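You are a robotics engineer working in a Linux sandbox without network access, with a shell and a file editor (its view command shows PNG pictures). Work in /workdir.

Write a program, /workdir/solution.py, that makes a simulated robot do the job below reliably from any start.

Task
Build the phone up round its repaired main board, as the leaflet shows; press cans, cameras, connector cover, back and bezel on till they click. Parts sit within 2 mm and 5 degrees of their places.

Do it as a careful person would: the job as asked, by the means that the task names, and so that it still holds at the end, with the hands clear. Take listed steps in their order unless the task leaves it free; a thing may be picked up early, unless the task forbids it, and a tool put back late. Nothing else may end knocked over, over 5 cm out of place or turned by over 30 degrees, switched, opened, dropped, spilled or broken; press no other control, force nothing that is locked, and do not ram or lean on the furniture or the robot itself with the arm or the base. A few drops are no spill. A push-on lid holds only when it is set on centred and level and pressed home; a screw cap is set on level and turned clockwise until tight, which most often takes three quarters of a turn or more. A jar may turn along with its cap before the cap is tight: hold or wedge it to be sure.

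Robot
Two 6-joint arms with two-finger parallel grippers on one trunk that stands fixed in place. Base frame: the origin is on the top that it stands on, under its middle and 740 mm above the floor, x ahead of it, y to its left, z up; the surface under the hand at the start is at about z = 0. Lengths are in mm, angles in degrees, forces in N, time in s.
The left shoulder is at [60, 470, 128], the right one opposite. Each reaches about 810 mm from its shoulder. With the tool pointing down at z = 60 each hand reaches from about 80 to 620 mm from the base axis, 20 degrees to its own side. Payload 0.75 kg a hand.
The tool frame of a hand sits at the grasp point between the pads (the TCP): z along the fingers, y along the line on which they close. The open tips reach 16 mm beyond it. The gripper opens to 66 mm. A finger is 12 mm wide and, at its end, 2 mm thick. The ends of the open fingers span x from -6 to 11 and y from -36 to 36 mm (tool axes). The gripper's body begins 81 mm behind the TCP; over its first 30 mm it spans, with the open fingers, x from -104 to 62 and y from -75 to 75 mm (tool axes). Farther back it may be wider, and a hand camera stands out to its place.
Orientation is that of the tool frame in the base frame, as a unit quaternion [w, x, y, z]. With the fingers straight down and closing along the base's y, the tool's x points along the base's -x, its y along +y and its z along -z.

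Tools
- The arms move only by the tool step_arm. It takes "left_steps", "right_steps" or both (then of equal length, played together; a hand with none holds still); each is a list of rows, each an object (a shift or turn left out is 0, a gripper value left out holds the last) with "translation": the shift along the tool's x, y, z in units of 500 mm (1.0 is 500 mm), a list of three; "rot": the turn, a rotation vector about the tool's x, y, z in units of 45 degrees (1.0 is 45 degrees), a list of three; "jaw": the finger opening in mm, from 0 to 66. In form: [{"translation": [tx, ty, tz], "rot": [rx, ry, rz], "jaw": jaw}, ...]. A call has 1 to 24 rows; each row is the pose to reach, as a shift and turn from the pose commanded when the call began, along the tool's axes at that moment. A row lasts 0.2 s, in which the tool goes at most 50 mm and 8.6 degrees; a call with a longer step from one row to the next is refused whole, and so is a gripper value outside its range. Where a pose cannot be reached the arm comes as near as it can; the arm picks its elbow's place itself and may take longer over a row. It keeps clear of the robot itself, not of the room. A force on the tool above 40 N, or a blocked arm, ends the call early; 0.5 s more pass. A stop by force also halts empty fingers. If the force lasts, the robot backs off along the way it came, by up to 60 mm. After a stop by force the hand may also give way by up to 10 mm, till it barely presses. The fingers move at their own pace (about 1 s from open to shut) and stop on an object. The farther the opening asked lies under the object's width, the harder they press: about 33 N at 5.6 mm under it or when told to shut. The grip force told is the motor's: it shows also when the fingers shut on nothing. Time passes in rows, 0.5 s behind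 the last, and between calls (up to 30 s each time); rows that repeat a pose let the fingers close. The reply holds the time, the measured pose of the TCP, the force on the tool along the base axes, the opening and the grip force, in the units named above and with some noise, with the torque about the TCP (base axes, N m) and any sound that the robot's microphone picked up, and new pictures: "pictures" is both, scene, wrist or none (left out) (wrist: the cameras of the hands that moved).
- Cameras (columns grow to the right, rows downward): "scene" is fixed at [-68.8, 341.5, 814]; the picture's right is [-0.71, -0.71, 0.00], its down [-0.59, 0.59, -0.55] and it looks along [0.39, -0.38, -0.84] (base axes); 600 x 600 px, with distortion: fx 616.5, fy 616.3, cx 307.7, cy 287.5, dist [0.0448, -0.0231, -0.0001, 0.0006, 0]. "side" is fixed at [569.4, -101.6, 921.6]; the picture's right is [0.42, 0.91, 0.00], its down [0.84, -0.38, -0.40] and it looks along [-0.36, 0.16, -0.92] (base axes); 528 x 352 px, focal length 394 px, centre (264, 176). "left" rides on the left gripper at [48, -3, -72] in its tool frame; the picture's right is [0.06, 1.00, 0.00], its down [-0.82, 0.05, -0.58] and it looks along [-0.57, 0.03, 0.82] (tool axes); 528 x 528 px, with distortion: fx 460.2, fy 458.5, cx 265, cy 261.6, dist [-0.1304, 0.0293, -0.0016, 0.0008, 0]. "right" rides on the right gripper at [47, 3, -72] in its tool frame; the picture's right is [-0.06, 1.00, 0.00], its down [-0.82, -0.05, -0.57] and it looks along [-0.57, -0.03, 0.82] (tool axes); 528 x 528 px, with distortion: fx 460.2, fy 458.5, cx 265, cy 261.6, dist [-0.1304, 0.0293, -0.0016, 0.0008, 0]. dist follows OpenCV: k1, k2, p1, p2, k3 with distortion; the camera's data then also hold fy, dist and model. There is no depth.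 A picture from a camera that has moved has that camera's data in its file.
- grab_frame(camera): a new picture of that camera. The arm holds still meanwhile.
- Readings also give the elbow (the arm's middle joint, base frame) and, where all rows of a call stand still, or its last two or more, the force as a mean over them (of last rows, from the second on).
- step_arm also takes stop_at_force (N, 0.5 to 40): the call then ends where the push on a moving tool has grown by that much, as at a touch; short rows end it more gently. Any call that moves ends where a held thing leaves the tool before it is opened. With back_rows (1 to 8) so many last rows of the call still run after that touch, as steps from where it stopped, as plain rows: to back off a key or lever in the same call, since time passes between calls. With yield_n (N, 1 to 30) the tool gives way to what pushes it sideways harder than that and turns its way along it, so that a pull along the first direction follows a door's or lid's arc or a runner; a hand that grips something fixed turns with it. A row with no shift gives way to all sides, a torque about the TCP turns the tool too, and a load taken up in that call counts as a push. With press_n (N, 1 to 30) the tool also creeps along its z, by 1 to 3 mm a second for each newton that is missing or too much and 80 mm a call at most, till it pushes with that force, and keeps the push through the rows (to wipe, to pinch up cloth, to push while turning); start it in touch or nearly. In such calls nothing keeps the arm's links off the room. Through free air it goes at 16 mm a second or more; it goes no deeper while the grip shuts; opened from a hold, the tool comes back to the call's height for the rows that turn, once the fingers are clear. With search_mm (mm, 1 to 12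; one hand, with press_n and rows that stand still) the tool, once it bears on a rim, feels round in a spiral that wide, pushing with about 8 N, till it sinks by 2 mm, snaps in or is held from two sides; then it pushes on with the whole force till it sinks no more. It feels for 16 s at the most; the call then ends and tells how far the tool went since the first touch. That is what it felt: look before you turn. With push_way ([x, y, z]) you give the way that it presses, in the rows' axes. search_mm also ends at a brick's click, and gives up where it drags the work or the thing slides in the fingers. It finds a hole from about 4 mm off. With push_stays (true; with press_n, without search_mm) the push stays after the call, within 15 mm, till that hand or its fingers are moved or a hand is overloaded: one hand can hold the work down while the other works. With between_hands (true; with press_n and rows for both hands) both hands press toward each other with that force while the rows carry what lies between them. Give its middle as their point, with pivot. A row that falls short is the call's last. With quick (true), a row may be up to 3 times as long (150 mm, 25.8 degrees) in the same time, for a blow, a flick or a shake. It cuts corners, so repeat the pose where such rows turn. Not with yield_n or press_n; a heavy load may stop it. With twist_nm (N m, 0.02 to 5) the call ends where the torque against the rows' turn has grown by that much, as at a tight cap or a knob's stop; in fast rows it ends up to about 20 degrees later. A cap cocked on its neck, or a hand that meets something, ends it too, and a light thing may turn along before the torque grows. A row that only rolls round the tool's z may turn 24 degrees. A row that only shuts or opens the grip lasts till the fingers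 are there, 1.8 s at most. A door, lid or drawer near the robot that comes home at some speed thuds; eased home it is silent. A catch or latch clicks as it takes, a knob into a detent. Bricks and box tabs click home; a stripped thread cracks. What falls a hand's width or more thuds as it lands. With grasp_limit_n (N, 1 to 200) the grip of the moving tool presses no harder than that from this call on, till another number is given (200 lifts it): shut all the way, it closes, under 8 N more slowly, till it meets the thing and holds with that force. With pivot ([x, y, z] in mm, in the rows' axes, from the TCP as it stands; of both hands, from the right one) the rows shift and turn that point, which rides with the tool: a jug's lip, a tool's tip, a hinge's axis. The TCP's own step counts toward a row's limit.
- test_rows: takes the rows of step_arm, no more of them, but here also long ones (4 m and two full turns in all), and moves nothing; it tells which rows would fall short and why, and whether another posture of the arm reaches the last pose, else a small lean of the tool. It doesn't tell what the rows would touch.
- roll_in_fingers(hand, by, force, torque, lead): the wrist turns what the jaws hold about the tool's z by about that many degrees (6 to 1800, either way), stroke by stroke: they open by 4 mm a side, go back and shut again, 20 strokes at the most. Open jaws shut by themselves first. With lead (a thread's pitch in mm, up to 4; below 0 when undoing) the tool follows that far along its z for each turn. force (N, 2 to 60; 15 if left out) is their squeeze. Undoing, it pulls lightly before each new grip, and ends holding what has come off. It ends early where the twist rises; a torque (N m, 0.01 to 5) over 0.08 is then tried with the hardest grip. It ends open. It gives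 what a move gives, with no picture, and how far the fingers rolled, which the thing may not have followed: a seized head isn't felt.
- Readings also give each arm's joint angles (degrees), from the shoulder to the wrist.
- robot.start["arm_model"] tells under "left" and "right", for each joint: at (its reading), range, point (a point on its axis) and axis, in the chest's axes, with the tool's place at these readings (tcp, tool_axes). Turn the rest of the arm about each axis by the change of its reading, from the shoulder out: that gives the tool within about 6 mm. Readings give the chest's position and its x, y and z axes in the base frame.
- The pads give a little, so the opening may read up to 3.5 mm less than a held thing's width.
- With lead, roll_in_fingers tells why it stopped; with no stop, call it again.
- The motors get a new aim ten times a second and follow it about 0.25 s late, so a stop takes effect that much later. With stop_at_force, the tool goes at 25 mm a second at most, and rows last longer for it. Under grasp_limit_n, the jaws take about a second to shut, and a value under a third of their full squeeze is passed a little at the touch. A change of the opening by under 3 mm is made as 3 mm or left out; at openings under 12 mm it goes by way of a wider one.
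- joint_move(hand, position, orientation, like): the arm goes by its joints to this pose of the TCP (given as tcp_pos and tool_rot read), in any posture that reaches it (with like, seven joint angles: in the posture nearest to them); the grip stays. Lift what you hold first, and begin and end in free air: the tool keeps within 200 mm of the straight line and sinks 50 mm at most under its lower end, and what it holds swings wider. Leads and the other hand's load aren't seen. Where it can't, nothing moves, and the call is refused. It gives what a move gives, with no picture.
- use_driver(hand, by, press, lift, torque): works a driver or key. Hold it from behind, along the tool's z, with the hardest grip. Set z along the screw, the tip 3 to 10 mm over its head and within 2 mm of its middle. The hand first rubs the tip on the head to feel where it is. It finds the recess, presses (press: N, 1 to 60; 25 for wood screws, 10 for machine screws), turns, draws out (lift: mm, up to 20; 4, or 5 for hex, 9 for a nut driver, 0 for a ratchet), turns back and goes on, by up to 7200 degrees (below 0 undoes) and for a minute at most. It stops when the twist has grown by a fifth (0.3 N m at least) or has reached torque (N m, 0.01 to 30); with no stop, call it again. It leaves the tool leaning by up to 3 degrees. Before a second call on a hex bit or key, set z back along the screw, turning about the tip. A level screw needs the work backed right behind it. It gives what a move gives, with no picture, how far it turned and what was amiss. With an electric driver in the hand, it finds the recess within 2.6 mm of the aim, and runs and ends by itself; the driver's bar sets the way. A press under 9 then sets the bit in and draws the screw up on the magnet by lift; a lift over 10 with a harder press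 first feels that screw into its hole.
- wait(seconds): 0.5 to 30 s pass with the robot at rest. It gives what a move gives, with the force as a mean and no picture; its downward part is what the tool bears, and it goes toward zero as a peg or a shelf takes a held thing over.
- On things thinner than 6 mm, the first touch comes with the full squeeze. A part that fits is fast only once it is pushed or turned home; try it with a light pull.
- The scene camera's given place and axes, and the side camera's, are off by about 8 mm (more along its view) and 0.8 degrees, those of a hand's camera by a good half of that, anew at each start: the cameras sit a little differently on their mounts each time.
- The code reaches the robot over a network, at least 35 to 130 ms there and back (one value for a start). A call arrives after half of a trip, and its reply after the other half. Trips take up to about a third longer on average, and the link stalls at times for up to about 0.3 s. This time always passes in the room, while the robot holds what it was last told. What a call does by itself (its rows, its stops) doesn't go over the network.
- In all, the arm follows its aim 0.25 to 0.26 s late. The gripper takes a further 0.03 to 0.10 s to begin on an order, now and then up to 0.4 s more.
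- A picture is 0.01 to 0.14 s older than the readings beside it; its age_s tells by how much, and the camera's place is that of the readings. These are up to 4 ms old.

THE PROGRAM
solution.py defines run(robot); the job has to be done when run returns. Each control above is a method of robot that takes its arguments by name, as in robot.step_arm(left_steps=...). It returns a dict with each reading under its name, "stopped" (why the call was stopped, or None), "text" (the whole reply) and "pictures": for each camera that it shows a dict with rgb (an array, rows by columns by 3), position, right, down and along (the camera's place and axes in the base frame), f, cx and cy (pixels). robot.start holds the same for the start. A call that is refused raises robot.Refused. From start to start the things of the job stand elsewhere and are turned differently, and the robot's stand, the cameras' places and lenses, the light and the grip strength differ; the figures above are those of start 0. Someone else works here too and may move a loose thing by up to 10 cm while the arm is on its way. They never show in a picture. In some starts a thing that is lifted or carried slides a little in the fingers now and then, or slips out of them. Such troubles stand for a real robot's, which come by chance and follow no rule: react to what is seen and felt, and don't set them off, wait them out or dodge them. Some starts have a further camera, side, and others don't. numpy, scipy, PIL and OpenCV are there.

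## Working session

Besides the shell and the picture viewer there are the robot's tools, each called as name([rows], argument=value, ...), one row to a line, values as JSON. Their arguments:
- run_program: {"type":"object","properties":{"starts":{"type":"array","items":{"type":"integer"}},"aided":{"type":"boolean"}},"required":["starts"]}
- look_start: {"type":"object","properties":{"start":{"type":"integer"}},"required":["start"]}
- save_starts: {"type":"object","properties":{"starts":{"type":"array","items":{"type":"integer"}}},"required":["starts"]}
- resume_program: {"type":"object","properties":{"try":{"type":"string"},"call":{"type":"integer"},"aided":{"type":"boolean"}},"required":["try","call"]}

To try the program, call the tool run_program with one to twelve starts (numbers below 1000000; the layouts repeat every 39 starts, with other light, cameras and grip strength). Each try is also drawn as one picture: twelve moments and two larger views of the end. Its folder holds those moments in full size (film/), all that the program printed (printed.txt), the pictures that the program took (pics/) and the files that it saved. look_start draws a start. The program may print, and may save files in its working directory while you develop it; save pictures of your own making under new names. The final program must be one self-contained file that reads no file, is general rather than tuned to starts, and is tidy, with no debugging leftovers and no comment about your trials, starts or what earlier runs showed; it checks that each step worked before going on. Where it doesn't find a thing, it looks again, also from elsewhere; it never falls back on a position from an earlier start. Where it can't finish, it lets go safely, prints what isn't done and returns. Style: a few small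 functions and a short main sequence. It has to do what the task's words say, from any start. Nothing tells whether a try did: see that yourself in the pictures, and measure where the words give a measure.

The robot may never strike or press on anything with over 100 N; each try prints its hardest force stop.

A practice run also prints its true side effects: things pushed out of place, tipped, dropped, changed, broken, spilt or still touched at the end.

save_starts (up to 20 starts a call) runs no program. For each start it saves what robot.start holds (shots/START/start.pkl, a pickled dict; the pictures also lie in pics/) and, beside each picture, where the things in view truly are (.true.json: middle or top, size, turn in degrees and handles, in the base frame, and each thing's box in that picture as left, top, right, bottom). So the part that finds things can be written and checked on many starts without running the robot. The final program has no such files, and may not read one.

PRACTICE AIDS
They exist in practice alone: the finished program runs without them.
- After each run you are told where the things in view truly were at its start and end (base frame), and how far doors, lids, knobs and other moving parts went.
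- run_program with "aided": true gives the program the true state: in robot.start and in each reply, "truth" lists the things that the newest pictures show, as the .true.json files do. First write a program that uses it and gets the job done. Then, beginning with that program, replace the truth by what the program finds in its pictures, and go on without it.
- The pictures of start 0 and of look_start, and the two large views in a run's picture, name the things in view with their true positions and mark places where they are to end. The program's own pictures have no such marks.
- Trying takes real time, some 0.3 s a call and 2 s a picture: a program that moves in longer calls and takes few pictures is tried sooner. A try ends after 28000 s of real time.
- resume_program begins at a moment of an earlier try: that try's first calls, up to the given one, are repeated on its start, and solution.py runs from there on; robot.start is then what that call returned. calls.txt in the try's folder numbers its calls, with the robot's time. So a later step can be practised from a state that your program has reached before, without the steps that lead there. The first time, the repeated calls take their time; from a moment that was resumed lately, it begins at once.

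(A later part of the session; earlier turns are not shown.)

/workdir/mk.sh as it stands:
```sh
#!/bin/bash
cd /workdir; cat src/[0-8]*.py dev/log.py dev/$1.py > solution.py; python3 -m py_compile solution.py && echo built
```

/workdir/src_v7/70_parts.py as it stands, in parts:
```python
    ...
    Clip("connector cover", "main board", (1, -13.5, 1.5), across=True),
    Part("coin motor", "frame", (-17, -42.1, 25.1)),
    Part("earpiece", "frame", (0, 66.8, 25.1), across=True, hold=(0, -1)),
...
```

run_program(starts=[77,32,0,7,10,14,1,21,3,4,5,6])

```text
start 77: the program ran to its end; ended at 140 s after 89 calls; force stops 0; side effects: none; picture: runs/053_start77/film.png
truly, at the start (base frame, mm): repaired main board middle [204.0, 130.0, 16.0], turned -58.0 degrees; phone earpiece middle [350.0, 123.0, 15.0], turned -58.0 degrees; coin motor middle [246.0, 62.0, 15.0], turned -58.0 degrees; loudspeaker box middle [350.0, 227.0, 16.0], turned -58.0 degrees; small charging board middle [387.0, 167.0, 15.0], turned -58.0 degrees; flat phone battery middle [195.0, -213.0, 15.0], turned -87.0 degrees; charging coil plate middle [275.0, -209.0, 13.0], turned -87.0 degrees; sim card carrier middle [359.0, -193.0, 15.0], turned -87.0 degrees; large shield can middle [254.0, 173.0, 14.0], turned -58.0 degrees; small shield can middle [277.0, 135.0, 14.0], turned -58.0 degrees; connector cover middle [303.0, 94.0, 14.0], turned -58.0 degrees; large camera middle [301.0, 202.0, 15.0], turned -58.0 degrees; small camera middle [324.0, 164.0, 15.0], turned -58.0 degrees; teal phone back middle [249.0, -306.0, 14.0], turned -87.0 degrees; camera bezel middle [368.0, -265.0, 14.0], turned -87.0 degrees; open phone frame middle [308.0, -50.0, 27.0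], turned -90.0 degrees
truly, at the end (base frame, mm): repaired main board middle [204.0, 130.0, 16.0], turned -58.0 degrees; phone earpiece middle [350.0, 123.0, 15.0], turned -58.0 degrees; coin motor middle [266.0, -33.0, 27.0], turned -90.0 degrees; loudspeaker box middle [350.0, 226.0, 16.0], turned -58.0 degrees; small charging board middle [387.0, 167.0, 15.0], turned -58.0 degrees; flat phone battery middle [195.0, -213.0, 15.0], turned -87.0 degrees; charging coil plate middle [275.0, -209.0, 13.0], turned -87.0 degrees; sim card carrier middle [359.0, -193.0, 15.0], turned -87.0 degrees; large shield can middle [254.0, 173.0, 14.0], turned -58.0 degrees; small shield can middle [278.0, 135.0, 14.0], turned -58.0 degrees; connector cover middle [303.0, 94.0, 14.0], turned -58.0 degrees; large camera middle [301.0, 202.0, 15.0], turned -58.0 degrees; small camera middle [324.0, 164.0, 15.0], turned -58.0 degrees; teal phone back middle [249.0, -306.0, 14.0], turned -87.0 degrees; camera bezel middle [368.0, -265.0, 14.0], turned -87.0 degrees; wide parts board middle [277.0, -259.0, 7.0], turned -87.0 degrees
release [ 0.1   0.09  1.86  0.11 -0.6   0.18] tips [-16.87 -42.52  27.51] tilt 1 9.4
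lies [ 0.14 -0.24 -0.15 -0.32  0.01  0.  ]
The phone is built up.

start 32: the program ran to its end; ended at 101 s after 61 calls; force stops 0; side effects: none; picture: runs/053_start32/film.png
truly, at the start (base frame, mm): repaired main board middle [152.0, 257.0, 16.0], turned -116.0 degrees; phone earpiece middle [223.0, 130.0, 15.0], turned -116.0 degrees; coin motor middle [117.0, 185.0, 15.0], turned -116.0 degrees; loudspeaker box middle [311.0, 185.0, 16.0], turned -116.0 degrees; small charging board middle [280.0, 122.0, 15.0], turned -116.0 degrees; flat phone battery middle [144.0, -135.0, 15.0], turned -82.0 degrees; charging coil plate middle [223.0, -124.0, 13.0], turned -82.0 degrees; sim card carrier middle [306.0, -100.0, 15.0], turned -82.0 degrees; large shield can middle [214.0, 237.0, 14.0], turned -116.0 degrees; small shield can middle [195.0, 197.0, 14.0], turned -116.0 degrees; connector cover middle [174.0, 154.0, 14.0], turned -116.0 degrees; large camera middle [264.0, 213.0, 15.0], turned -116.0 degrees; small camera middle [244.0, 173.0, 15.0], turned -116.0 degrees; teal phone back middle [206.0, -222.0, 14.0], turned -82.0 degrees; camera bezel middle [320.0, -171.0, 14.0], turned -82.0 degrees; thumb nut middle [341.0, -477.0, 12.0], turned -90.0 degrees
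truly, at the end (base frame, mm): repaired main board middle [152.0, 257.0, 16.0], turned -116.0 degrees; phone earpiece middle [223.0, 130.0, 15.0], turned -116.0 degrees; coin motor middle [266.0, 17.0, 27.0], turned -90.0 degrees; loudspeaker box middle [311.0, 185.0, 16.0], turned -116.0 degrees; small charging board middle [280.0, 122.0, 15.0], turned -116.0 degrees; flat phone battery middle [144.0, -135.0, 15.0], turned -82.0 degrees; charging coil plate middle [223.0, -124.0, 13.0], turned -82.0 degrees; sim card carrier middle [306.0, -100.0, 15.0], turned -82.0 degrees; large shield can middle [214.0, 237.0, 14.0], turned -116.0 degrees; small shield can middle [195.0, 197.0, 14.0], turned -116.0 degrees; connector cover middle [174.0, 154.0, 14.0], turned -116.0 degrees; large camera middle [264.0, 213.0, 15.0], turned -116.0 degrees; small camera middle [244.0, 173.0, 15.0], turned -116.0 degrees; teal phone back middle [206.0, -222.0, 14.0], turned -82.0 degrees; camera bezel middle [320.0, -171.0, 14.0], turned -82.0 degrees; black spacer middle [293.0, -477.0, 10.0], turned -90.0 degrees
release [-0.14  0.1   1.54  0.15 -0.47 -0.09] tips [-17.16 -41.88  27.25] tilt 1 9.0
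lies [-0.12  0.04 -0.04 -0.12 -0.02 -0.  ]
The phone is built up.

start 0: the program ran to its end; ended at 125 s after 87 calls; force stops 0; side effects: none; picture: runs/053_start0/film.png
truly, at the start (base frame, mm): repaired main board middle [275.0, 220.0, 16.0], turned -103.0 degrees; phone earpiece middle [374.0, 113.0, 15.0], turned -103.0 degrees; coin motor middle [258.0, 142.0, 15.0], turned -103.0 degrees; loudspeaker box middle [447.0, 187.0, 16.0], turned -103.0 degrees; small charging board middle [432.0, 119.0, 15.0], turned -103.0 degrees; flat phone battery middle [218.0, -147.0, 15.0], turned -110.0 degrees; charging coil plate middle [293.0, -174.0, 13.0], turned -110.0 degrees; sim card carrier middle [377.0, -191.0, 15.0], turned -110.0 degrees; large shield can middle [341.0, 216.0, 14.0], turned -103.0 degrees; small shield can middle [331.0, 172.0, 14.0], turned -103.0 degrees; connector cover middle [321.0, 125.0, 14.0], turned -103.0 degrees; large camera middle [395.0, 204.0, 15.0], turned -103.0 degrees; small camera middle [385.0, 160.0, 15.0], turned -103.0 degrees; teal phone back middle [233.0, -253.0, 14.0], turned -110.0 degrees; camera bezel middle [358.0, -261.0, 14.0], turned -110.0 degrees; open phone frame middle [358.0, 0.0, 27.0], turned -90.0 degrees
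truly, at the end (base frame, mm): repaired main board middle [275.0, 220.0, 16.0], turned -103.0 degrees; phone earpiece middle [374.0, 113.0, 15.0], turned -103.0 degrees; coin motor middle [316.0, 17.0, 27.0], turned -90.0 degrees; loudspeaker box middle [447.0, 187.0, 16.0], turned -103.0 degrees; small charging board middle [432.0, 119.0, 15.0], turned -103.0 degrees; flat phone battery middle [218.0, -147.0, 15.0], turned -110.0 degrees; charging coil plate middle [293.0, -174.0, 13.0], turned -110.0 degrees; sim card carrier middle [377.0, -191.0, 15.0], turned -110.0 degrees; large shield can middle [341.0, 216.0, 14.0], turned -103.0 degrees; small shield can middle [331.0, 172.0, 14.0], turned -103.0 degrees; connector cover middle [321.0, 125.0, 14.0], turned -103.0 degrees; large camera middle [395.0, 204.0, 15.0], turned -103.0 degrees; small camera middle [385.0, 160.0, 15.0], turned -103.0 degrees; teal phone back middle [233.0, -253.0, 14.0], turned -110.0 degrees; camera bezel middle [358.0, -261.0, 14.0], turned -110.0 degrees; small heat pad middle [275.0, -503.0, 10.0], turned -90.0 degrees
release [ 0.1   0.17  2.24  0.44 -0.99  0.01] tips [-16.88 -42.12  27.5 ] tilt 1 8.8
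lies [ 0.41 -0.12 -0.21 -0.38  0.    0.01]
The phone is built up.

start 7: the program ran to its end; ended at 128 s after 84 calls; force stops 0; side effects: none; picture: runs/053_start7/film.png
truly, at the start (base frame, mm): repaired main board middle [219.0, 160.0, 16.0], turned -95.0 degrees; phone earpiece middle [331.0, 68.0, 15.0], turned -95.0 degrees; loudspeaker box middle [393.0, 151.0, 16.0], turned -95.0 degrees; small charging board middle [388.0, 81.0, 15.0], turned -95.0 degrees; flat phone battery middle [216.0, -193.0, 15.0], turned -102.0 degrees; charging coil plate middle [295.0, -209.0, 13.0], turned -102.0 degrees; sim card carrier middle [380.0, -215.0, 15.0], turned -102.0 degrees; large shield can middle [284.0, 165.0, 14.0], turned -95.0 degrees; small shield can middle [281.0, 120.0, 14.0], turned -95.0 degrees; connector cover middle [277.0, 72.0, 14.0], turned -95.0 degrees; large camera middle [339.0, 160.0, 15.0], turned -95.0 degrees; small camera middle [335.0, 115.0, 15.0], turned -95.0 degrees; teal phone back middle [246.0, -296.0, 14.0], turned -102.0 degrees; camera bezel middle [370.0, -287.0, 14.0], turned -102.0 degrees; open phone frame middle [358.0, -50.0, 27.0], turned -90.0 degrees; small parts board middle [300.0, 118.0, 7.0], turned -95.0 degrees
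truly, at the end (base frame, mm): repaired main board middle [219.0, 160.0, 16.0], turned -95.0 degrees; phone earpiece middle [331.0, 68.0, 15.0], turned -95.0 degrees; coin motor middle [316.0, -33.0, 27.0], turned -90.0 degrees; loudspeaker box middle [393.0, 151.0, 16.0], turned -95.0 degrees; small charging board middle [388.0, 81.0, 15.0], turned -95.0 degrees; flat phone battery middle [216.0, -193.0, 15.0], turned -102.0 degrees; charging coil plate middle [295.0, -209.0, 13.0], turned -102.0 degrees; sim card carrier middle [380.0, -215.0, 15.0], turned -102.0 degrees; large shield can middle [284.0, 165.0, 14.0], turned -95.0 degrees; small shield can middle [281.0, 120.0, 14.0], turned -95.0 degrees; connector cover middle [277.0, 72.0, 14.0], turned -95.0 degrees; large camera middle [339.0, 160.0, 15.0], turned -95.0 degrees; small camera middle [335.0, 115.0, 15.0], turned -95.0 degrees; teal phone back middle [246.0, -296.0, 14.0], turned -102.0 degrees; camera bezel middle [370.0, -287.0, 14.0], turned -102.0 degrees; wide parts board middle [284.0, -258.0, 7.0], turned -102.0 degrees
release [ 0.08 -0.04  2.06 -0.04 -0.42 -0.02] tips [-16.92 -41.91  28.11] tilt 8 8.6
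lies [-0.02 -0.36 -0.17 -0.27  0.03 -0.  ]
The phone is built up.

start 10: the program ran to its end; ended at 126 s after 81 calls; force stops 0; side effects: none; picture: runs/053_start10/film.png
truly, at the start (base frame, mm): repaired main board middle [238.0, 176.0, 16.0], turned -78.0 degrees; phone earpiece middle [373.0, 120.0, 15.0], turned -78.0 degrees; coin motor middle [255.0, 98.0, 15.0], turned -78.0 degrees; loudspeaker box middle [408.0, 217.0, 16.0], turned -78.0 degrees; small charging board middle [423.0, 149.0, 15.0], turned -78.0 degrees; flat phone battery middle [246.0, -150.0, 15.0], turned -82.0 degrees; charging coil plate middle [325.0, -139.0, 13.0], turned -82.0 degrees; sim card carrier middle [408.0, -116.0, 15.0], turned -82.0 degrees; large shield can middle [300.0, 199.0, 14.0], turned -78.0 degrees; small shield can middle [309.0, 155.0, 14.0], turned -78.0 degrees; connector cover middle [319.0, 108.0, 14.0], turned -78.0 degrees; large camera middle [353.0, 211.0, 15.0], turned -78.0 degrees; small camera middle [363.0, 167.0, 15.0], turned -78.0 degrees; teal phone back middle [308.0, -238.0, 14.0], turned -82.0 degrees; camera bezel middle [422.0, -187.0, 14.0], turned -82.0 degrees; open phone frame middle [358.0, 0.0, 27.0], turned -90.0 degrees
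truly, at the end (base frame, mm): repaired main board middle [238.0, 176.0, 16.0], turned -78.0 degrees; phone earpiece middle [373.0, 120.0, 15.0], turned -78.0 degrees; coin motor middle [316.0, 17.0, 27.0], turned -90.0 degrees; loudspeaker box middle [408.0, 217.0, 16.0], turned -78.0 degrees; small charging board middle [423.0, 149.0, 15.0], turned -78.0 degrees; flat phone battery middle [246.0, -150.0, 15.0], turned -82.0 degrees; charging coil plate middle [325.0, -139.0, 13.0], turned -82.0 degrees; sim card carrier middle [408.0, -116.0, 15.0], turned -82.0 degrees; large shield can middle [300.0, 199.0, 14.0], turned -78.0 degrees; small shield can middle [309.0, 155.0, 14.0], turned -78.0 degrees; connector cover middle [319.0, 108.0, 14.0], turned -78.0 degrees; large camera middle [353.0, 211.0, 15.0], turned -78.0 degrees; small camera middle [363.0, 167.0, 15.0], turned -78.0 degrees; teal phone back middle [308.0, -238.0, 14.0], turned -82.0 degrees; camera bezel middle [422.0, -187.0, 14.0], turned -82.0 degrees; small heat pad middle [275.0, -503.0, 10.0], turned -90.0 degrees
release [ 0.11  0.08  2.12  0.09 -0.71  0.03] tips [-16.85 -41.79  27.34] tilt 1 8.6
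lies [ 0.29 -0.36 -0.24 -0.38  0.06 -0.01]
The phone is built up.

start 14: the program ran to its end; ended at 107 s after 68 calls; force stops 0; side effects: none; picture: runs/053_start14/film.png
truly, at the start (base frame, mm): repaired main board middle [287.0, 202.0, 16.0], turned -91.0 degrees; phone earpiece middle [405.0, 116.0, 15.0], turned -91.0 degrees; coin motor middle [285.0, 122.0, 15.0], turned -91.0 degrees; loudspeaker box middle [462.0, 202.0, 16.0], turned -91.0 degrees; small charging board middle [460.0, 132.0, 15.0], turned -91.0 degrees; flat phone battery middle [230.0, -252.0, 15.0], turned -63.0 degrees; charging coil plate middle [302.0, -216.0, 13.0], turned -63.0 degrees; sim card carrier middle [372.0, -167.0, 15.0], turned -63.0 degrees; large shield can middle [352.0, 210.0, 14.0], turned -91.0 degrees; small shield can middle [351.0, 165.0, 14.0], turned -91.0 degrees; connector cover middle [350.0, 117.0, 14.0], turned -91.0 degrees; large camera middle [407.0, 209.0, 15.0], turned -91.0 degrees; small camera middle [406.0, 164.0, 15.0], turned -91.0 degrees; teal phone back middle [317.0, -314.0, 14.0], turned -63.0 degrees; camera bezel middle [409.0, -230.0, 14.0], turned -63.0 degrees; open phone frame middle [358.0, -50.0, 27.0], turned -90.0 degrees
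truly, at the end (base frame, mm): repaired main board middle [287.0, 202.0, 16.0], turned -91.0 degrees; phone earpiece middle [405.0, 116.0, 15.0], turned -91.0 degrees; coin motor middle [316.0, -33.0, 27.0], turned -90.0 degrees; loudspeaker box middle [462.0, 202.0, 16.0], turned -91.0 degrees; small charging board middle [460.0, 132.0, 15.0], turned -91.0 degrees; flat phone battery middle [230.0, -252.0, 15.0], turned -63.0 degrees; charging coil plate middle [302.0, -216.0, 13.0], turned -63.0 degrees; sim card carrier middle [372.0, -167.0, 15.0], turned -63.0 degrees; large shield can middle [352.0, 210.0, 14.0], turned -91.0 degrees; small shield can middle [351.0, 165.0, 14.0], turned -91.0 degrees; connector cover middle [350.0, 117.0, 14.0], turned -91.0 degrees; large camera middle [407.0, 209.0, 15.0], turned -91.0 degrees; small camera middle [406.0, 164.0, 15.0], turned -91.0 degrees; teal phone back middle [317.0, -314.0, 14.0], turned -63.0 degrees; camera bezel middle [409.0, -230.0, 14.0], turned -63.0 degrees; wide parts board middle [324.0, -261.0, 7.0], turned -63.0 degrees
release [-0.07 -0.05  1.62  0.25 -0.46  0.07] tips [-17.06 -42.21  27.92] tilt 9 8.7
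lies [-0.16 -0.23 -0.18 -0.32 -0.07 -0.  ]
The phone is built up.

start 1: the program ran to its end; ended at 94 s after 56 calls; force stops 0; side effects: none; picture: runs/053_start1/film.png
truly, at the start (base frame, mm): repaired main board middle [245.0, 223.0, 16.0], turned -103.0 degrees; phone earpiece middle [344.0, 116.0, 15.0], turned -103.0 degrees; coin motor middle [227.0, 145.0, 15.0], turned -103.0 degrees; loudspeaker box middle [416.0, 190.0, 16.0], turned -103.0 degrees; small charging board middle [401.0, 121.0, 15.0], turned -103.0 degrees; flat phone battery middle [242.0, -165.0, 15.0], turned -102.0 degrees; charging coil plate middle [320.0, -182.0, 13.0], turned -102.0 degrees; sim card carrier middle [406.0, -188.0, 15.0], turned -102.0 degrees; large shield can middle [310.0, 218.0, 14.0], turned -103.0 degrees; small shield can middle [300.0, 174.0, 14.0], turned -103.0 degrees; connector cover middle [290.0, 128.0, 14.0], turned -103.0 degrees; large camera middle [364.0, 206.0, 15.0], turned -103.0 degrees; small camera middle [354.0, 163.0, 15.0], turned -103.0 degrees; teal phone back middle [271.0, -269.0, 14.0], turned -102.0 degrees; camera bezel middle [396.0, -259.0, 14.0], turned -102.0 degrees; open phone frame middle [308.0, 0.0, 27.0], turned -90.0 degrees
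truly, at the end (base frame, mm): repaired main board middle [245.0, 223.0, 16.0], turned -103.0 degrees; phone earpiece middle [344.0, 116.0, 15.0], turned -103.0 degrees; coin motor middle [265.0, 17.0, 27.0], turned -90.0 degrees; loudspeaker box middle [416.0, 190.0, 16.0], turned -103.0 degrees; small charging board middle [401.0, 121.0, 15.0], turned -103.0 degrees; flat phone battery middle [242.0, -165.0, 15.0], turned -102.0 degrees; charging coil plate middle [320.0, -182.0, 13.0], turned -102.0 degrees; sim card carrier middle [406.0, -188.0, 15.0], turned -102.0 degrees; large shield can middle [310.0, 218.0, 14.0], turned -103.0 degrees; small shield can middle [300.0, 174.0, 14.0], turned -103.0 degrees; connector cover middle [290.0, 128.0, 14.0], turned -103.0 degrees; large camera middle [364.0, 206.0, 15.0], turned -103.0 degrees; small camera middle [354.0, 163.0, 15.0], turned -103.0 degrees; teal phone back middle [271.0, -269.0, 14.0], turned -102.0 degrees; camera bezel middle [396.0, -259.0, 14.0], turned -102.0 degrees; black spacer middle [293.0, -477.0, 10.0], turned -90.0 degrees
release [-0.04 -0.23  1.54  0.16 -0.17  0.15] tips [-17.   -42.14  27.32] tilt 1 8.8
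lies [-0.14 -0.4  -0.08 -0.04  0.   -0.01]
The phone is built up.

start 21: the program ran to its end; ended at 119 s after 75 calls; force stops 0; side effects: none; picture: runs/053_start21/film.png
truly, at the start (base frame, mm): repaired main board middle [165.0, 200.0, 16.0], turned -70.0 degrees; phone earpiece middle [307.0, 164.0, 15.0], turned -70.0 degrees; coin motor middle [193.0, 125.0, 15.0], turned -70.0 degrees; loudspeaker box middle [328.0, 265.0, 16.0], turned -70.0 degrees; small charging board middle [352.0, 200.0, 15.0], turned -70.0 degrees; flat phone battery middle [182.0, -208.0, 15.0], turned -57.0 degrees; charging coil plate middle [249.0, -165.0, 13.0], turned -57.0 degrees; sim card carrier middle [314.0, -109.0, 15.0], turned -57.0 degrees; large shield can middle [223.0, 232.0, 14.0], turned -70.0 degrees; small shield can middle [238.0, 190.0, 14.0], turned -70.0 degrees; connector cover middle [255.0, 145.0, 14.0], turned -70.0 degrees; large camera middle [274.0, 251.0, 15.0], turned -70.0 degrees; small camera middle [290.0, 209.0, 15.0], turned -70.0 degrees; teal phone back middle [275.0, -261.0, 14.0], turned -57.0 degrees; camera bezel middle [357.0, -167.0, 14.0], turned -57.0 degrees; open phone frame middle [358.0, 0.0, 27.0], turned -90.0 degrees
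truly, at the end (base frame, mm): repaired main board middle [165.0, 200.0, 16.0], turned -70.0 degrees; phone earpiece middle [307.0, 164.0, 15.0], turned -70.0 degrees; coin motor middle [316.0, 17.0, 27.0], turned -90.0 degrees; loudspeaker box middle [328.0, 265.0, 16.0], turned -70.0 degrees; small charging board middle [352.0, 200.0, 15.0], turned -70.0 degrees; flat phone battery middle [182.0, -208.0, 15.0], turned -57.0 degrees; charging coil plate middle [249.0, -165.0, 13.0], turned -57.0 degrees; sim card carrier middle [314.0, -109.0, 15.0], turned -57.0 degrees; large shield can middle [223.0, 232.0, 14.0], turned -70.0 degrees; small shield can middle [238.0, 190.0, 14.0], turned -70.0 degrees; connector cover middle [255.0, 145.0, 14.0], turned -70.0 degrees; large camera middle [274.0, 251.0, 15.0], turned -70.0 degrees; small camera middle [290.0, 209.0, 15.0], turned -70.0 degrees; teal phone back middle [275.0, -261.0, 14.0], turned -57.0 degrees; camera bezel middle [357.0, -167.0, 14.0], turned -57.0 degrees; small heat pad middle [275.0, -503.0, 10.0], turned -90.0 degrees
release [ 0.07 -0.1   1.8   0.15 -0.45 -0.01] tips [-16.82 -42.08  27.28] tilt 1 8.7
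lies [ 0.23 -0.22 -0.01 -0.05  0.02 -0.01]
The phone is built up.

start 3: the program ran to its end; ended at 118 s after 75 calls; force stops 0; side effects: none; picture: runs/053_start3/film.png
truly, at the start (base frame, mm): repaired main board middle [154.0, 217.0, 16.0], turned -116.0 degrees; phone earpiece middle [225.0, 89.0, 15.0], turned -116.0 degrees; coin motor middle [119.0, 145.0, 15.0], turned -116.0 degrees; loudspeaker box middle [313.0, 144.0, 16.0], turned -116.0 degrees; small charging board middle [282.0, 81.0, 15.0], turned -116.0 degrees; flat phone battery middle [246.0, -191.0, 15.0], turned -106.0 degrees; charging coil plate middle [322.0, -214.0, 13.0], turned -106.0 degrees; sim card carrier middle [407.0, -226.0, 15.0], turned -106.0 degrees; large shield can middle [217.0, 197.0, 14.0], turned -116.0 degrees; small shield can middle [197.0, 157.0, 14.0], turned -116.0 degrees; connector cover middle [176.0, 114.0, 14.0], turned -116.0 degrees; large camera middle [266.0, 173.0, 15.0], turned -116.0 degrees; small camera middle [246.0, 132.0, 15.0], turned -116.0 degrees; teal phone back middle [267.0, -296.0, 14.0], turned -106.0 degrees; camera bezel middle [392.0, -296.0, 14.0], turned -106.0 degrees; open phone frame middle [308.0, -50.0, 27.0], turned -90.0 degrees
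truly, at the end (base frame, mm): repaired main board middle [154.0, 217.0, 16.0], turned -116.0 degrees; phone earpiece middle [225.0, 89.0, 15.0], turned -116.0 degrees; coin motor middle [266.0, -33.0, 27.0], turned -90.0 degrees; loudspeaker box middle [313.0, 144.0, 16.0], turned -116.0 degrees; small charging board middle [282.0, 81.0, 15.0], turned -116.0 degrees; flat phone battery middle [246.0, -191.0, 15.0], turned -106.0 degrees; charging coil plate middle [322.0, -214.0, 13.0], turned -106.0 degrees; sim card carrier middle [407.0, -226.0, 15.0], turned -106.0 degrees; large shield can middle [217.0, 197.0, 14.0], turned -116.0 degrees; small shield can middle [197.0, 157.0, 14.0], turned -116.0 degrees; connector cover middle [176.0, 114.0, 14.0], turned -116.0 degrees; large camera middle [266.0, 173.0, 15.0], turned -116.0 degrees; small camera middle [246.0, 132.0, 15.0], turned -116.0 degrees; teal phone back middle [267.0, -296.0, 14.0], turned -106.0 degrees; camera bezel middle [392.0, -296.0, 14.0], turned -106.0 degrees; wide parts board middle [308.0, -262.0, 7.0], turned -106.0 degrees
release [ 0.06  0.03  1.92  0.18 -0.45 -0.03] tips [-16.84 -42.32  27.42] tilt 1 9.1
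lies [ 0.38 -0.21 -0.25 -0.42 -0.03  0.01]
The phone is built up.

start 4: the program ran to its end; ended at 138 s after 92 calls; force stops 0; side effects: none; picture: runs/053_start4/film.png
truly, at the start (base frame, mm): repaired main board middle [163.0, 141.0, 16.0], turned -78.0 degrees; phone earpiece middle [298.0, 85.0, 15.0], turned -78.0 degrees; coin motor middle [180.0, 63.0, 15.0], turned -78.0 degrees; loudspeaker box middle [333.0, 183.0, 16.0], turned -78.0 degrees; small charging board middle [348.0, 114.0, 15.0], turned -78.0 degrees; flat phone battery middle [164.0, -175.0, 15.0], turned -87.0 degrees; charging coil plate middle [244.0, -171.0, 13.0], turned -87.0 degrees; sim card carrier middle [328.0, -155.0, 15.0], turned -87.0 degrees; large shield can middle [225.0, 164.0, 14.0], turned -78.0 degrees; small shield can middle [234.0, 120.0, 14.0], turned -78.0 degrees; connector cover middle [244.0, 73.0, 14.0], turned -78.0 degrees; large camera middle [278.0, 176.0, 15.0], turned -78.0 degrees; small camera middle [288.0, 132.0, 15.0], turned -78.0 degrees; teal phone back middle [219.0, -267.0, 14.0], turned -87.0 degrees; camera bezel middle [337.0, -227.0, 14.0], turned -87.0 degrees; open phone frame middle [308.0, -50.0, 27.0], turned -90.0 degrees
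truly, at the end (base frame, mm): repaired main board middle [163.0, 140.0, 16.0], turned -78.0 degrees; coin motor middle [266.0, -34.0, 27.0], turned -90.0 degrees; loudspeaker box middle [333.0, 183.0, 16.0], turned -78.0 degrees; small charging board middle [348.0, 114.0, 15.0], turned -78.0 degrees; flat phone battery middle [164.0, -175.0, 15.0], turned -87.0 degrees; charging coil plate middle [244.0, -171.0, 13.0], turned -87.0 degrees; sim card carrier middle [328.0, -155.0, 15.0], turned -87.0 degrees; large shield can middle [225.0, 164.0, 14.0], turned -78.0 degrees; small shield can middle [234.0, 120.0, 14.0], turned -78.0 degrees; connector cover middle [244.0, 73.0, 14.0], turned -78.0 degrees; large camera middle [278.0, 176.0, 15.0], turned -78.0 degrees; teal phone back middle [219.0, -267.0, 14.0], turned -87.0 degrees; camera bezel middle [337.0, -227.0, 14.0], turned -87.0 degrees; black spacer middle [293.0, -527.0, 10.0], turned -90.0 degrees; thumb nut middle [341.0, -527.0, 12.0], turned -90.0 degrees; small heat pad middle [225.0, -553.0, 10.0], turned -90.0 degrees
regrip coin motor 16.0 [-0.03  0.37 -0.83]
release [ 0.17  0.1   2.09  0.37 -0.79 -0.42] tips [-16.77 -41.78  27.39] tilt 1 9.0
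lies [ 0.27 -0.15 -0.05 -0.13  0.01  0.  ]
The phone is built up.

start 5: the program ran to its end; ended at 129 s after 93 calls; force stops 0; side effects: none; picture: runs/053_start5/film.png
truly, at the start (base frame, mm): repaired main board middle [215.0, 150.0, 16.0], turned -91.0 degrees; phone earpiece middle [334.0, 66.0, 15.0], turned -91.0 degrees; coin motor middle [214.0, 70.0, 15.0], turned -91.0 degrees; loudspeaker box middle [390.0, 153.0, 16.0], turned -91.0 degrees; small charging board middle [390.0, 83.0, 15.0], turned -91.0 degrees; flat phone battery middle [167.0, -189.0, 15.0], turned -81.0 degrees; charging coil plate middle [246.0, -177.0, 13.0], turned -81.0 degrees; sim card carrier middle [328.0, -151.0, 15.0], turned -81.0 degrees; large shield can middle [280.0, 159.0, 14.0], turned -91.0 degrees; small shield can middle [280.0, 114.0, 14.0], turned -91.0 degrees; connector cover middle [279.0, 66.0, 14.0], turned -91.0 degrees; large camera middle [335.0, 159.0, 15.0], turned -91.0 degrees; small camera middle [335.0, 114.0, 15.0], turned -91.0 degrees; teal phone back middle [232.0, -275.0, 14.0], turned -81.0 degrees; camera bezel middle [345.0, -222.0, 14.0], turned -81.0 degrees; open phone frame middle [308.0, -50.0, 27.0], turned -90.0 degrees
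truly, at the end (base frame, mm): repaired main board middle [215.0, 150.0, 16.0], turned -91.0 degrees; phone earpiece middle [334.0, 66.0, 15.0], turned -91.0 degrees; coin motor middle [266.0, -33.0, 27.0], turned -89.0 degrees; loudspeaker box middle [390.0, 153.0, 16.0], turned -91.0 degrees; small charging board middle [390.0, 83.0, 15.0], turned -91.0 degrees; flat phone battery middle [167.0, -189.0, 15.0], turned -81.0 degrees; charging coil plate middle [246.0, -177.0, 13.0], turned -81.0 degrees; sim card carrier middle [328.0, -151.0, 15.0], turned -81.0 degrees; large shield can middle [280.0, 159.0, 14.0], turned -91.0 degrees; small shield can middle [280.0, 114.0, 14.0], turned -91.0 degrees; connector cover middle [279.0, 66.0, 14.0], turned -91.0 degrees; large camera middle [335.0, 159.0, 15.0], turned -91.0 degrees; small camera middle [335.0, 114.0, 15.0], turned -91.0 degrees; teal phone back middle [232.0, -275.0, 14.0], turned -81.0 degrees; camera bezel middle [345.0, -222.0, 14.0], turned -81.0 degrees; black spacer middle [293.0, -527.0, 10.0], turned -90.0 degrees
release [ 0.21  0.15  2.49  0.55 -1.33 -0.27] tips [-16.76 -42.36  27.77] tilt 2 9.0
lies [ 0.3  -0.11 -0.1  -0.24 -0.03  0.01]
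The phone is built up.

start 6: the program ran to its end; ended at 136 s after 96 calls; force stops 0; side effects: none; picture: runs/053_start6/film.png
truly, at the start (base frame, mm): repaired main board middle [180.0, 167.0, 16.0], turned -82.0 degrees; phone earpiece middle [310.0, 101.0, 15.0], turned -82.0 degrees; coin motor middle [190.0, 88.0, 15.0], turned -82.0 degrees; loudspeaker box middle [352.0, 195.0, 16.0], turned -82.0 degrees; small charging board middle [362.0, 126.0, 15.0], turned -82.0 degrees; flat phone battery middle [158.0, -258.0, 15.0], turned -72.0 degrees; charging coil plate middle [234.0, -234.0, 13.0], turned -72.0 degrees; sim card carrier middle [312.0, -197.0, 15.0], turned -72.0 degrees; large shield can middle [243.0, 185.0, 14.0], turned -82.0 degrees; small shield can middle [249.0, 141.0, 14.0], turned -82.0 degrees; connector cover middle [255.0, 93.0, 14.0], turned -82.0 degrees; large camera middle [297.0, 193.0, 15.0], turned -82.0 degrees; small camera middle [303.0, 148.0, 15.0], turned -82.0 degrees; teal phone back middle [235.0, -334.0, 14.0], turned -72.0 degrees; camera bezel middle [338.0, -264.0, 14.0], turned -72.0 degrees; open phone frame middle [308.0, -50.0, 27.0], turned -90.0 degrees
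truly, at the end (base frame, mm): repaired main board middle [180.0, 167.0, 16.0], turned -82.0 degrees; phone earpiece middle [310.0, 101.0, 15.0], turned -82.0 degrees; coin motor middle [266.0, -33.0, 27.0], turned -90.0 degrees; loudspeaker box middle [352.0, 195.0, 16.0], turned -82.0 degrees; small charging board middle [362.0, 126.0, 15.0], turned -82.0 degrees; flat phone battery middle [158.0, -258.0, 15.0], turned -72.0 degrees; charging coil plate middle [234.0, -234.0, 13.0], turned -72.0 degrees; sim card carrier middle [312.0, -197.0, 15.0], turned -72.0 degrees; large shield can middle [243.0, 185.0, 14.0], turned -82.0 degrees; small shield can middle [249.0, 141.0, 14.0], turned -82.0 degrees; connector cover middle [255.0, 93.0, 14.0], turned -82.0 degrees; large camera middle [297.0, 193.0, 15.0], turned -82.0 degrees; small camera middle [303.0, 148.0, 15.0], turned -82.0 degrees; teal phone back middle [235.0, -334.0, 14.0], turned -72.0 degrees; camera bezel middle [338.0, -264.0, 14.0], turned -72.0 degrees; wide parts board middle [250.0, -282.0, 7.0], turned -72.0 degrees
release [ 0.24  0.26  2.22  0.51 -1.4   0.08] tips [-16.7  -42.56  27.77] tilt 2 8.6
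lies [ 0.18  0.01 -0.1  -0.3   0.04 -0.  ]
The phone is built up.
```

```bash
cd /workdir && sed -i 's/Part("coin motor", "frame", (-17, -42.1, 25.1)),/Part("coin motor", "frame", (-17, -42.1, 25.1), across=True, depth=3.2),/' src/70_parts.py && grep -n "coin motor" src/70_parts.py && cd dev && cat st3.py && python3 st3.py 052; grep -h "ok slid\|ok nudged\|!! " ../runs/052_*/full.txt | grep -v "heard" | cut -c1-150 | awk '{print $1,$2,$3,$4}' | sort | uniq -c | sort -rn | head -30
```

```text
57:    Part("coin motor", "frame", (-17, -42.1, 25.1), across=True, depth=3.2),
from head import *
import re,collections
D=collections.defaultdict(list); P=collections.defaultdict(list)
for f in sorted(sum([glob.glob(f'/workdir/runs/{r}_*/full.txt') for r in sys.argv[1:]],[])):
    last=None
    for l in open(f):
        m=re.search(r'placed (.*) on (frame|main board|battery|back) \[(.*)\]',l)
        if m:
            v=np.array(m[3].split(),float); h=BODIES[m[1]].half-1; c=np.array([(u*h[0],w*h[1],0) for u in (-1,1) for w in (-1,1)])
            d=carry(twist(v),c)-c; D[m[1]].append([norm(v[:2]),norm(d[:,:2],axis=1).max(),v[2],d[:,2].max(),np.abs(v[3:5]).max(),abs(v[5])])
        m=re.search(r'v push \[(.*?)\] \[(.*?)\] \[(.*?)\]',l)
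        if m and float(m[1].split()[2])!=0: prev=last; last=norm(np.array(m[3].replace(',',' ').split(),float))
        m=re.search(r'ok pressed (.*) (left|right) \[(\d+)',l)
        if m: P[m[1]].append((int(m[3]),round(prev)))
for n,d in D.items():
    d=np.array(d); print('%-16s'%n,len(d),'median',np.median(d,0),'max',d.max(0),'lift top3',np.sort(d[:,3])[-3:])
for n,p in P.items(): print(n,sorted(p)[-8:],'max reading before click',max(x[1] for x in p))
main board       12 median [ 0.35  0.39 -0.2  -0.    0.24  0.12] max [1.26 1.46 0.13 0.17 0.31 0.45] lift top3 [0.03 0.15 0.17]
large can        12 median [0.26 0.3  0.42 0.5  0.29 0.17] max [0.49 0.65 0.58 0.71 0.52 0.68] lift top3 [0.57 0.59 0.71]
small can        12 median [0.28 0.29 0.32 0.35 0.18 0.23] max [0.56 1.2  0.5  0.52 0.47 4.14] lift top3 [0.47 0.51 0.52]
large camera     12 median [ 0.43  0.45 -0.08 -0.02  0.6   0.19] max [0.61 0.63 0.29 0.34 1.33 1.63] lift top3 [0.06 0.13 0.34]
small camera     12 median [0.31 0.37 0.01 0.04 0.2  0.51] max [0.71 0.72 0.2  0.21 1.02 1.04] lift top3 [0.13 0.2  0.21]
connector cover  12 median [0.3  0.34 0.35 0.36 0.11 0.15] max [0.62 0.62 0.6  0.64 0.38 0.53] lift top3 [0.45 0.52 0.64]
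coin motor       12 median [ 0.3   0.3  -0.17 -0.14  0.28  0.01] max [ 0.47  0.48 -0.07 -0.06  0.4   0.02] lift top3 [-0.09 -0.08 -0.06]
earpiece         12 median [ 0.41  0.41 -0.08 -0.04  0.35  0.13] max [0.64 0.66 0.11 0.16 0.7  0.44] lift top3 [0.01 0.02 0.16]
charging board   11 median [ 0.34  0.53 -0.23 -0.15  0.29  0.34] max [ 0.57  0.64 -0.1  -0.04  0.39  1.08] lift top3 [-0.07 -0.05 -0.04]
loudspeaker      12 median [ 0.3   0.38 -0.18 -0.17  0.17  0.2 ] max [ 0.43  0.75 -0.11 -0.05  0.26  1.78] lift top3 [-0.1  -0.07 -0.05]
battery          12 median [ 0.36  0.48 -0.35 -0.06  0.48  0.2 ] max [0.47 0.67 0.02 0.26 0.85 0.46] lift top3 [0.1  0.11 0.26]
coil plate       12 median [ 0.25  0.75 -0.07  0.09  0.25  0.84] max [1.61 2.8  0.15 0.81 1.3  2.17] lift top3 [0.28 0.3  0.81]
back             12 median [0.25 0.41 0.82 1.11 0.22 0.08] max [0.93 1.   0.98 1.25 0.31 0.27] lift top3 [1.23 1.25 1.25]
bezel            12 median [0.54 0.6  0.56 0.79 0.8  0.22] max [0.83 1.56 0.68 0.92 1.11 3.23] lift top3 [0.87 0.87 0.92]
large can [(12, 25), (16, 14), (16, 15), (16, 15), (16, 17), (16, 19), (20, 17), (20, 17)] max reading before click 25
small can [(16, 21), (16, 21), (16, 28), (20, 16), (20, 18), (20, 23), (24, 19), (24, 27)] max reading before click 28
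large camera [(12, 16), (12, 17), (12, 25), (16, 13), (16, 14), (16, 14), (16, 14), (16, 15)] max reading before click 25
small camera [(12, 17), (12, 19), (16, 13), (16, 14), (16, 16), (16, 17), (16, 19), (16, 20)] max reading before click 20
connector cover [(16, 14), (16, 14), (16, 20), (16, 21), (16, 21), (16, 23), (16, 23), (24, 20)] max reading before click 23
back [(20, 21), (20, 21), (20, 22), (20, 22), (20, 28), (24, 20), (24, 21), (24, 25)] max reading before click 28
bezel [(12, 26), (12, 26), (16, 13), (16, 13), (16, 14), (16, 15), (16, 15), (16, 19)] max reading before click 26
     40 ok nudged main board
     15 ok nudged frame [
      4 ok slid connector cover
      2 ok nudged frame [-0.17
      2 ok nudged frame [-0.11
      2 ok nudged battery [
      2 ok nudged back [-0.08
      2 ok nudged back [
      1 ok slid main board
      1 ok slid bezel [-0.02
      1 ok slid battery [
      1 ok nudged frame [0.46
      1 ok nudged frame [0.16
      1 ok nudged frame [0.01
      1 ok nudged frame [-0.84
      1 ok nudged frame [-0.56
      1 ok nudged frame [-0.52
      1 ok nudged frame [-0.5
      1 ok nudged frame [-0.36
      1 ok nudged frame [-0.22
      1 ok nudged frame [-0.08
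      1 ok nudged frame [-0.06
      1 ok nudged frame [-0.02
      1 ok nudged battery [-0.53
      1 ok nudged battery [-0.33
      1 ok nudged back [-0.89
      1 ok nudged back [-0.34
      1 ok nudged back [-0.21
      1 !! t=1075.0 stopped in
```

```bash
cd /workdir && grep -l Traceback runs/0{3[5-9],4*,5*}_*/full.txt; ./mk.sh e26
```

```text
runs/042_start4/full.txt
runs/042_start5/full.txt
runs/042_start6/full.txt
runs/042_start8/full.txt
runs/043_start0/full.txt
built
```

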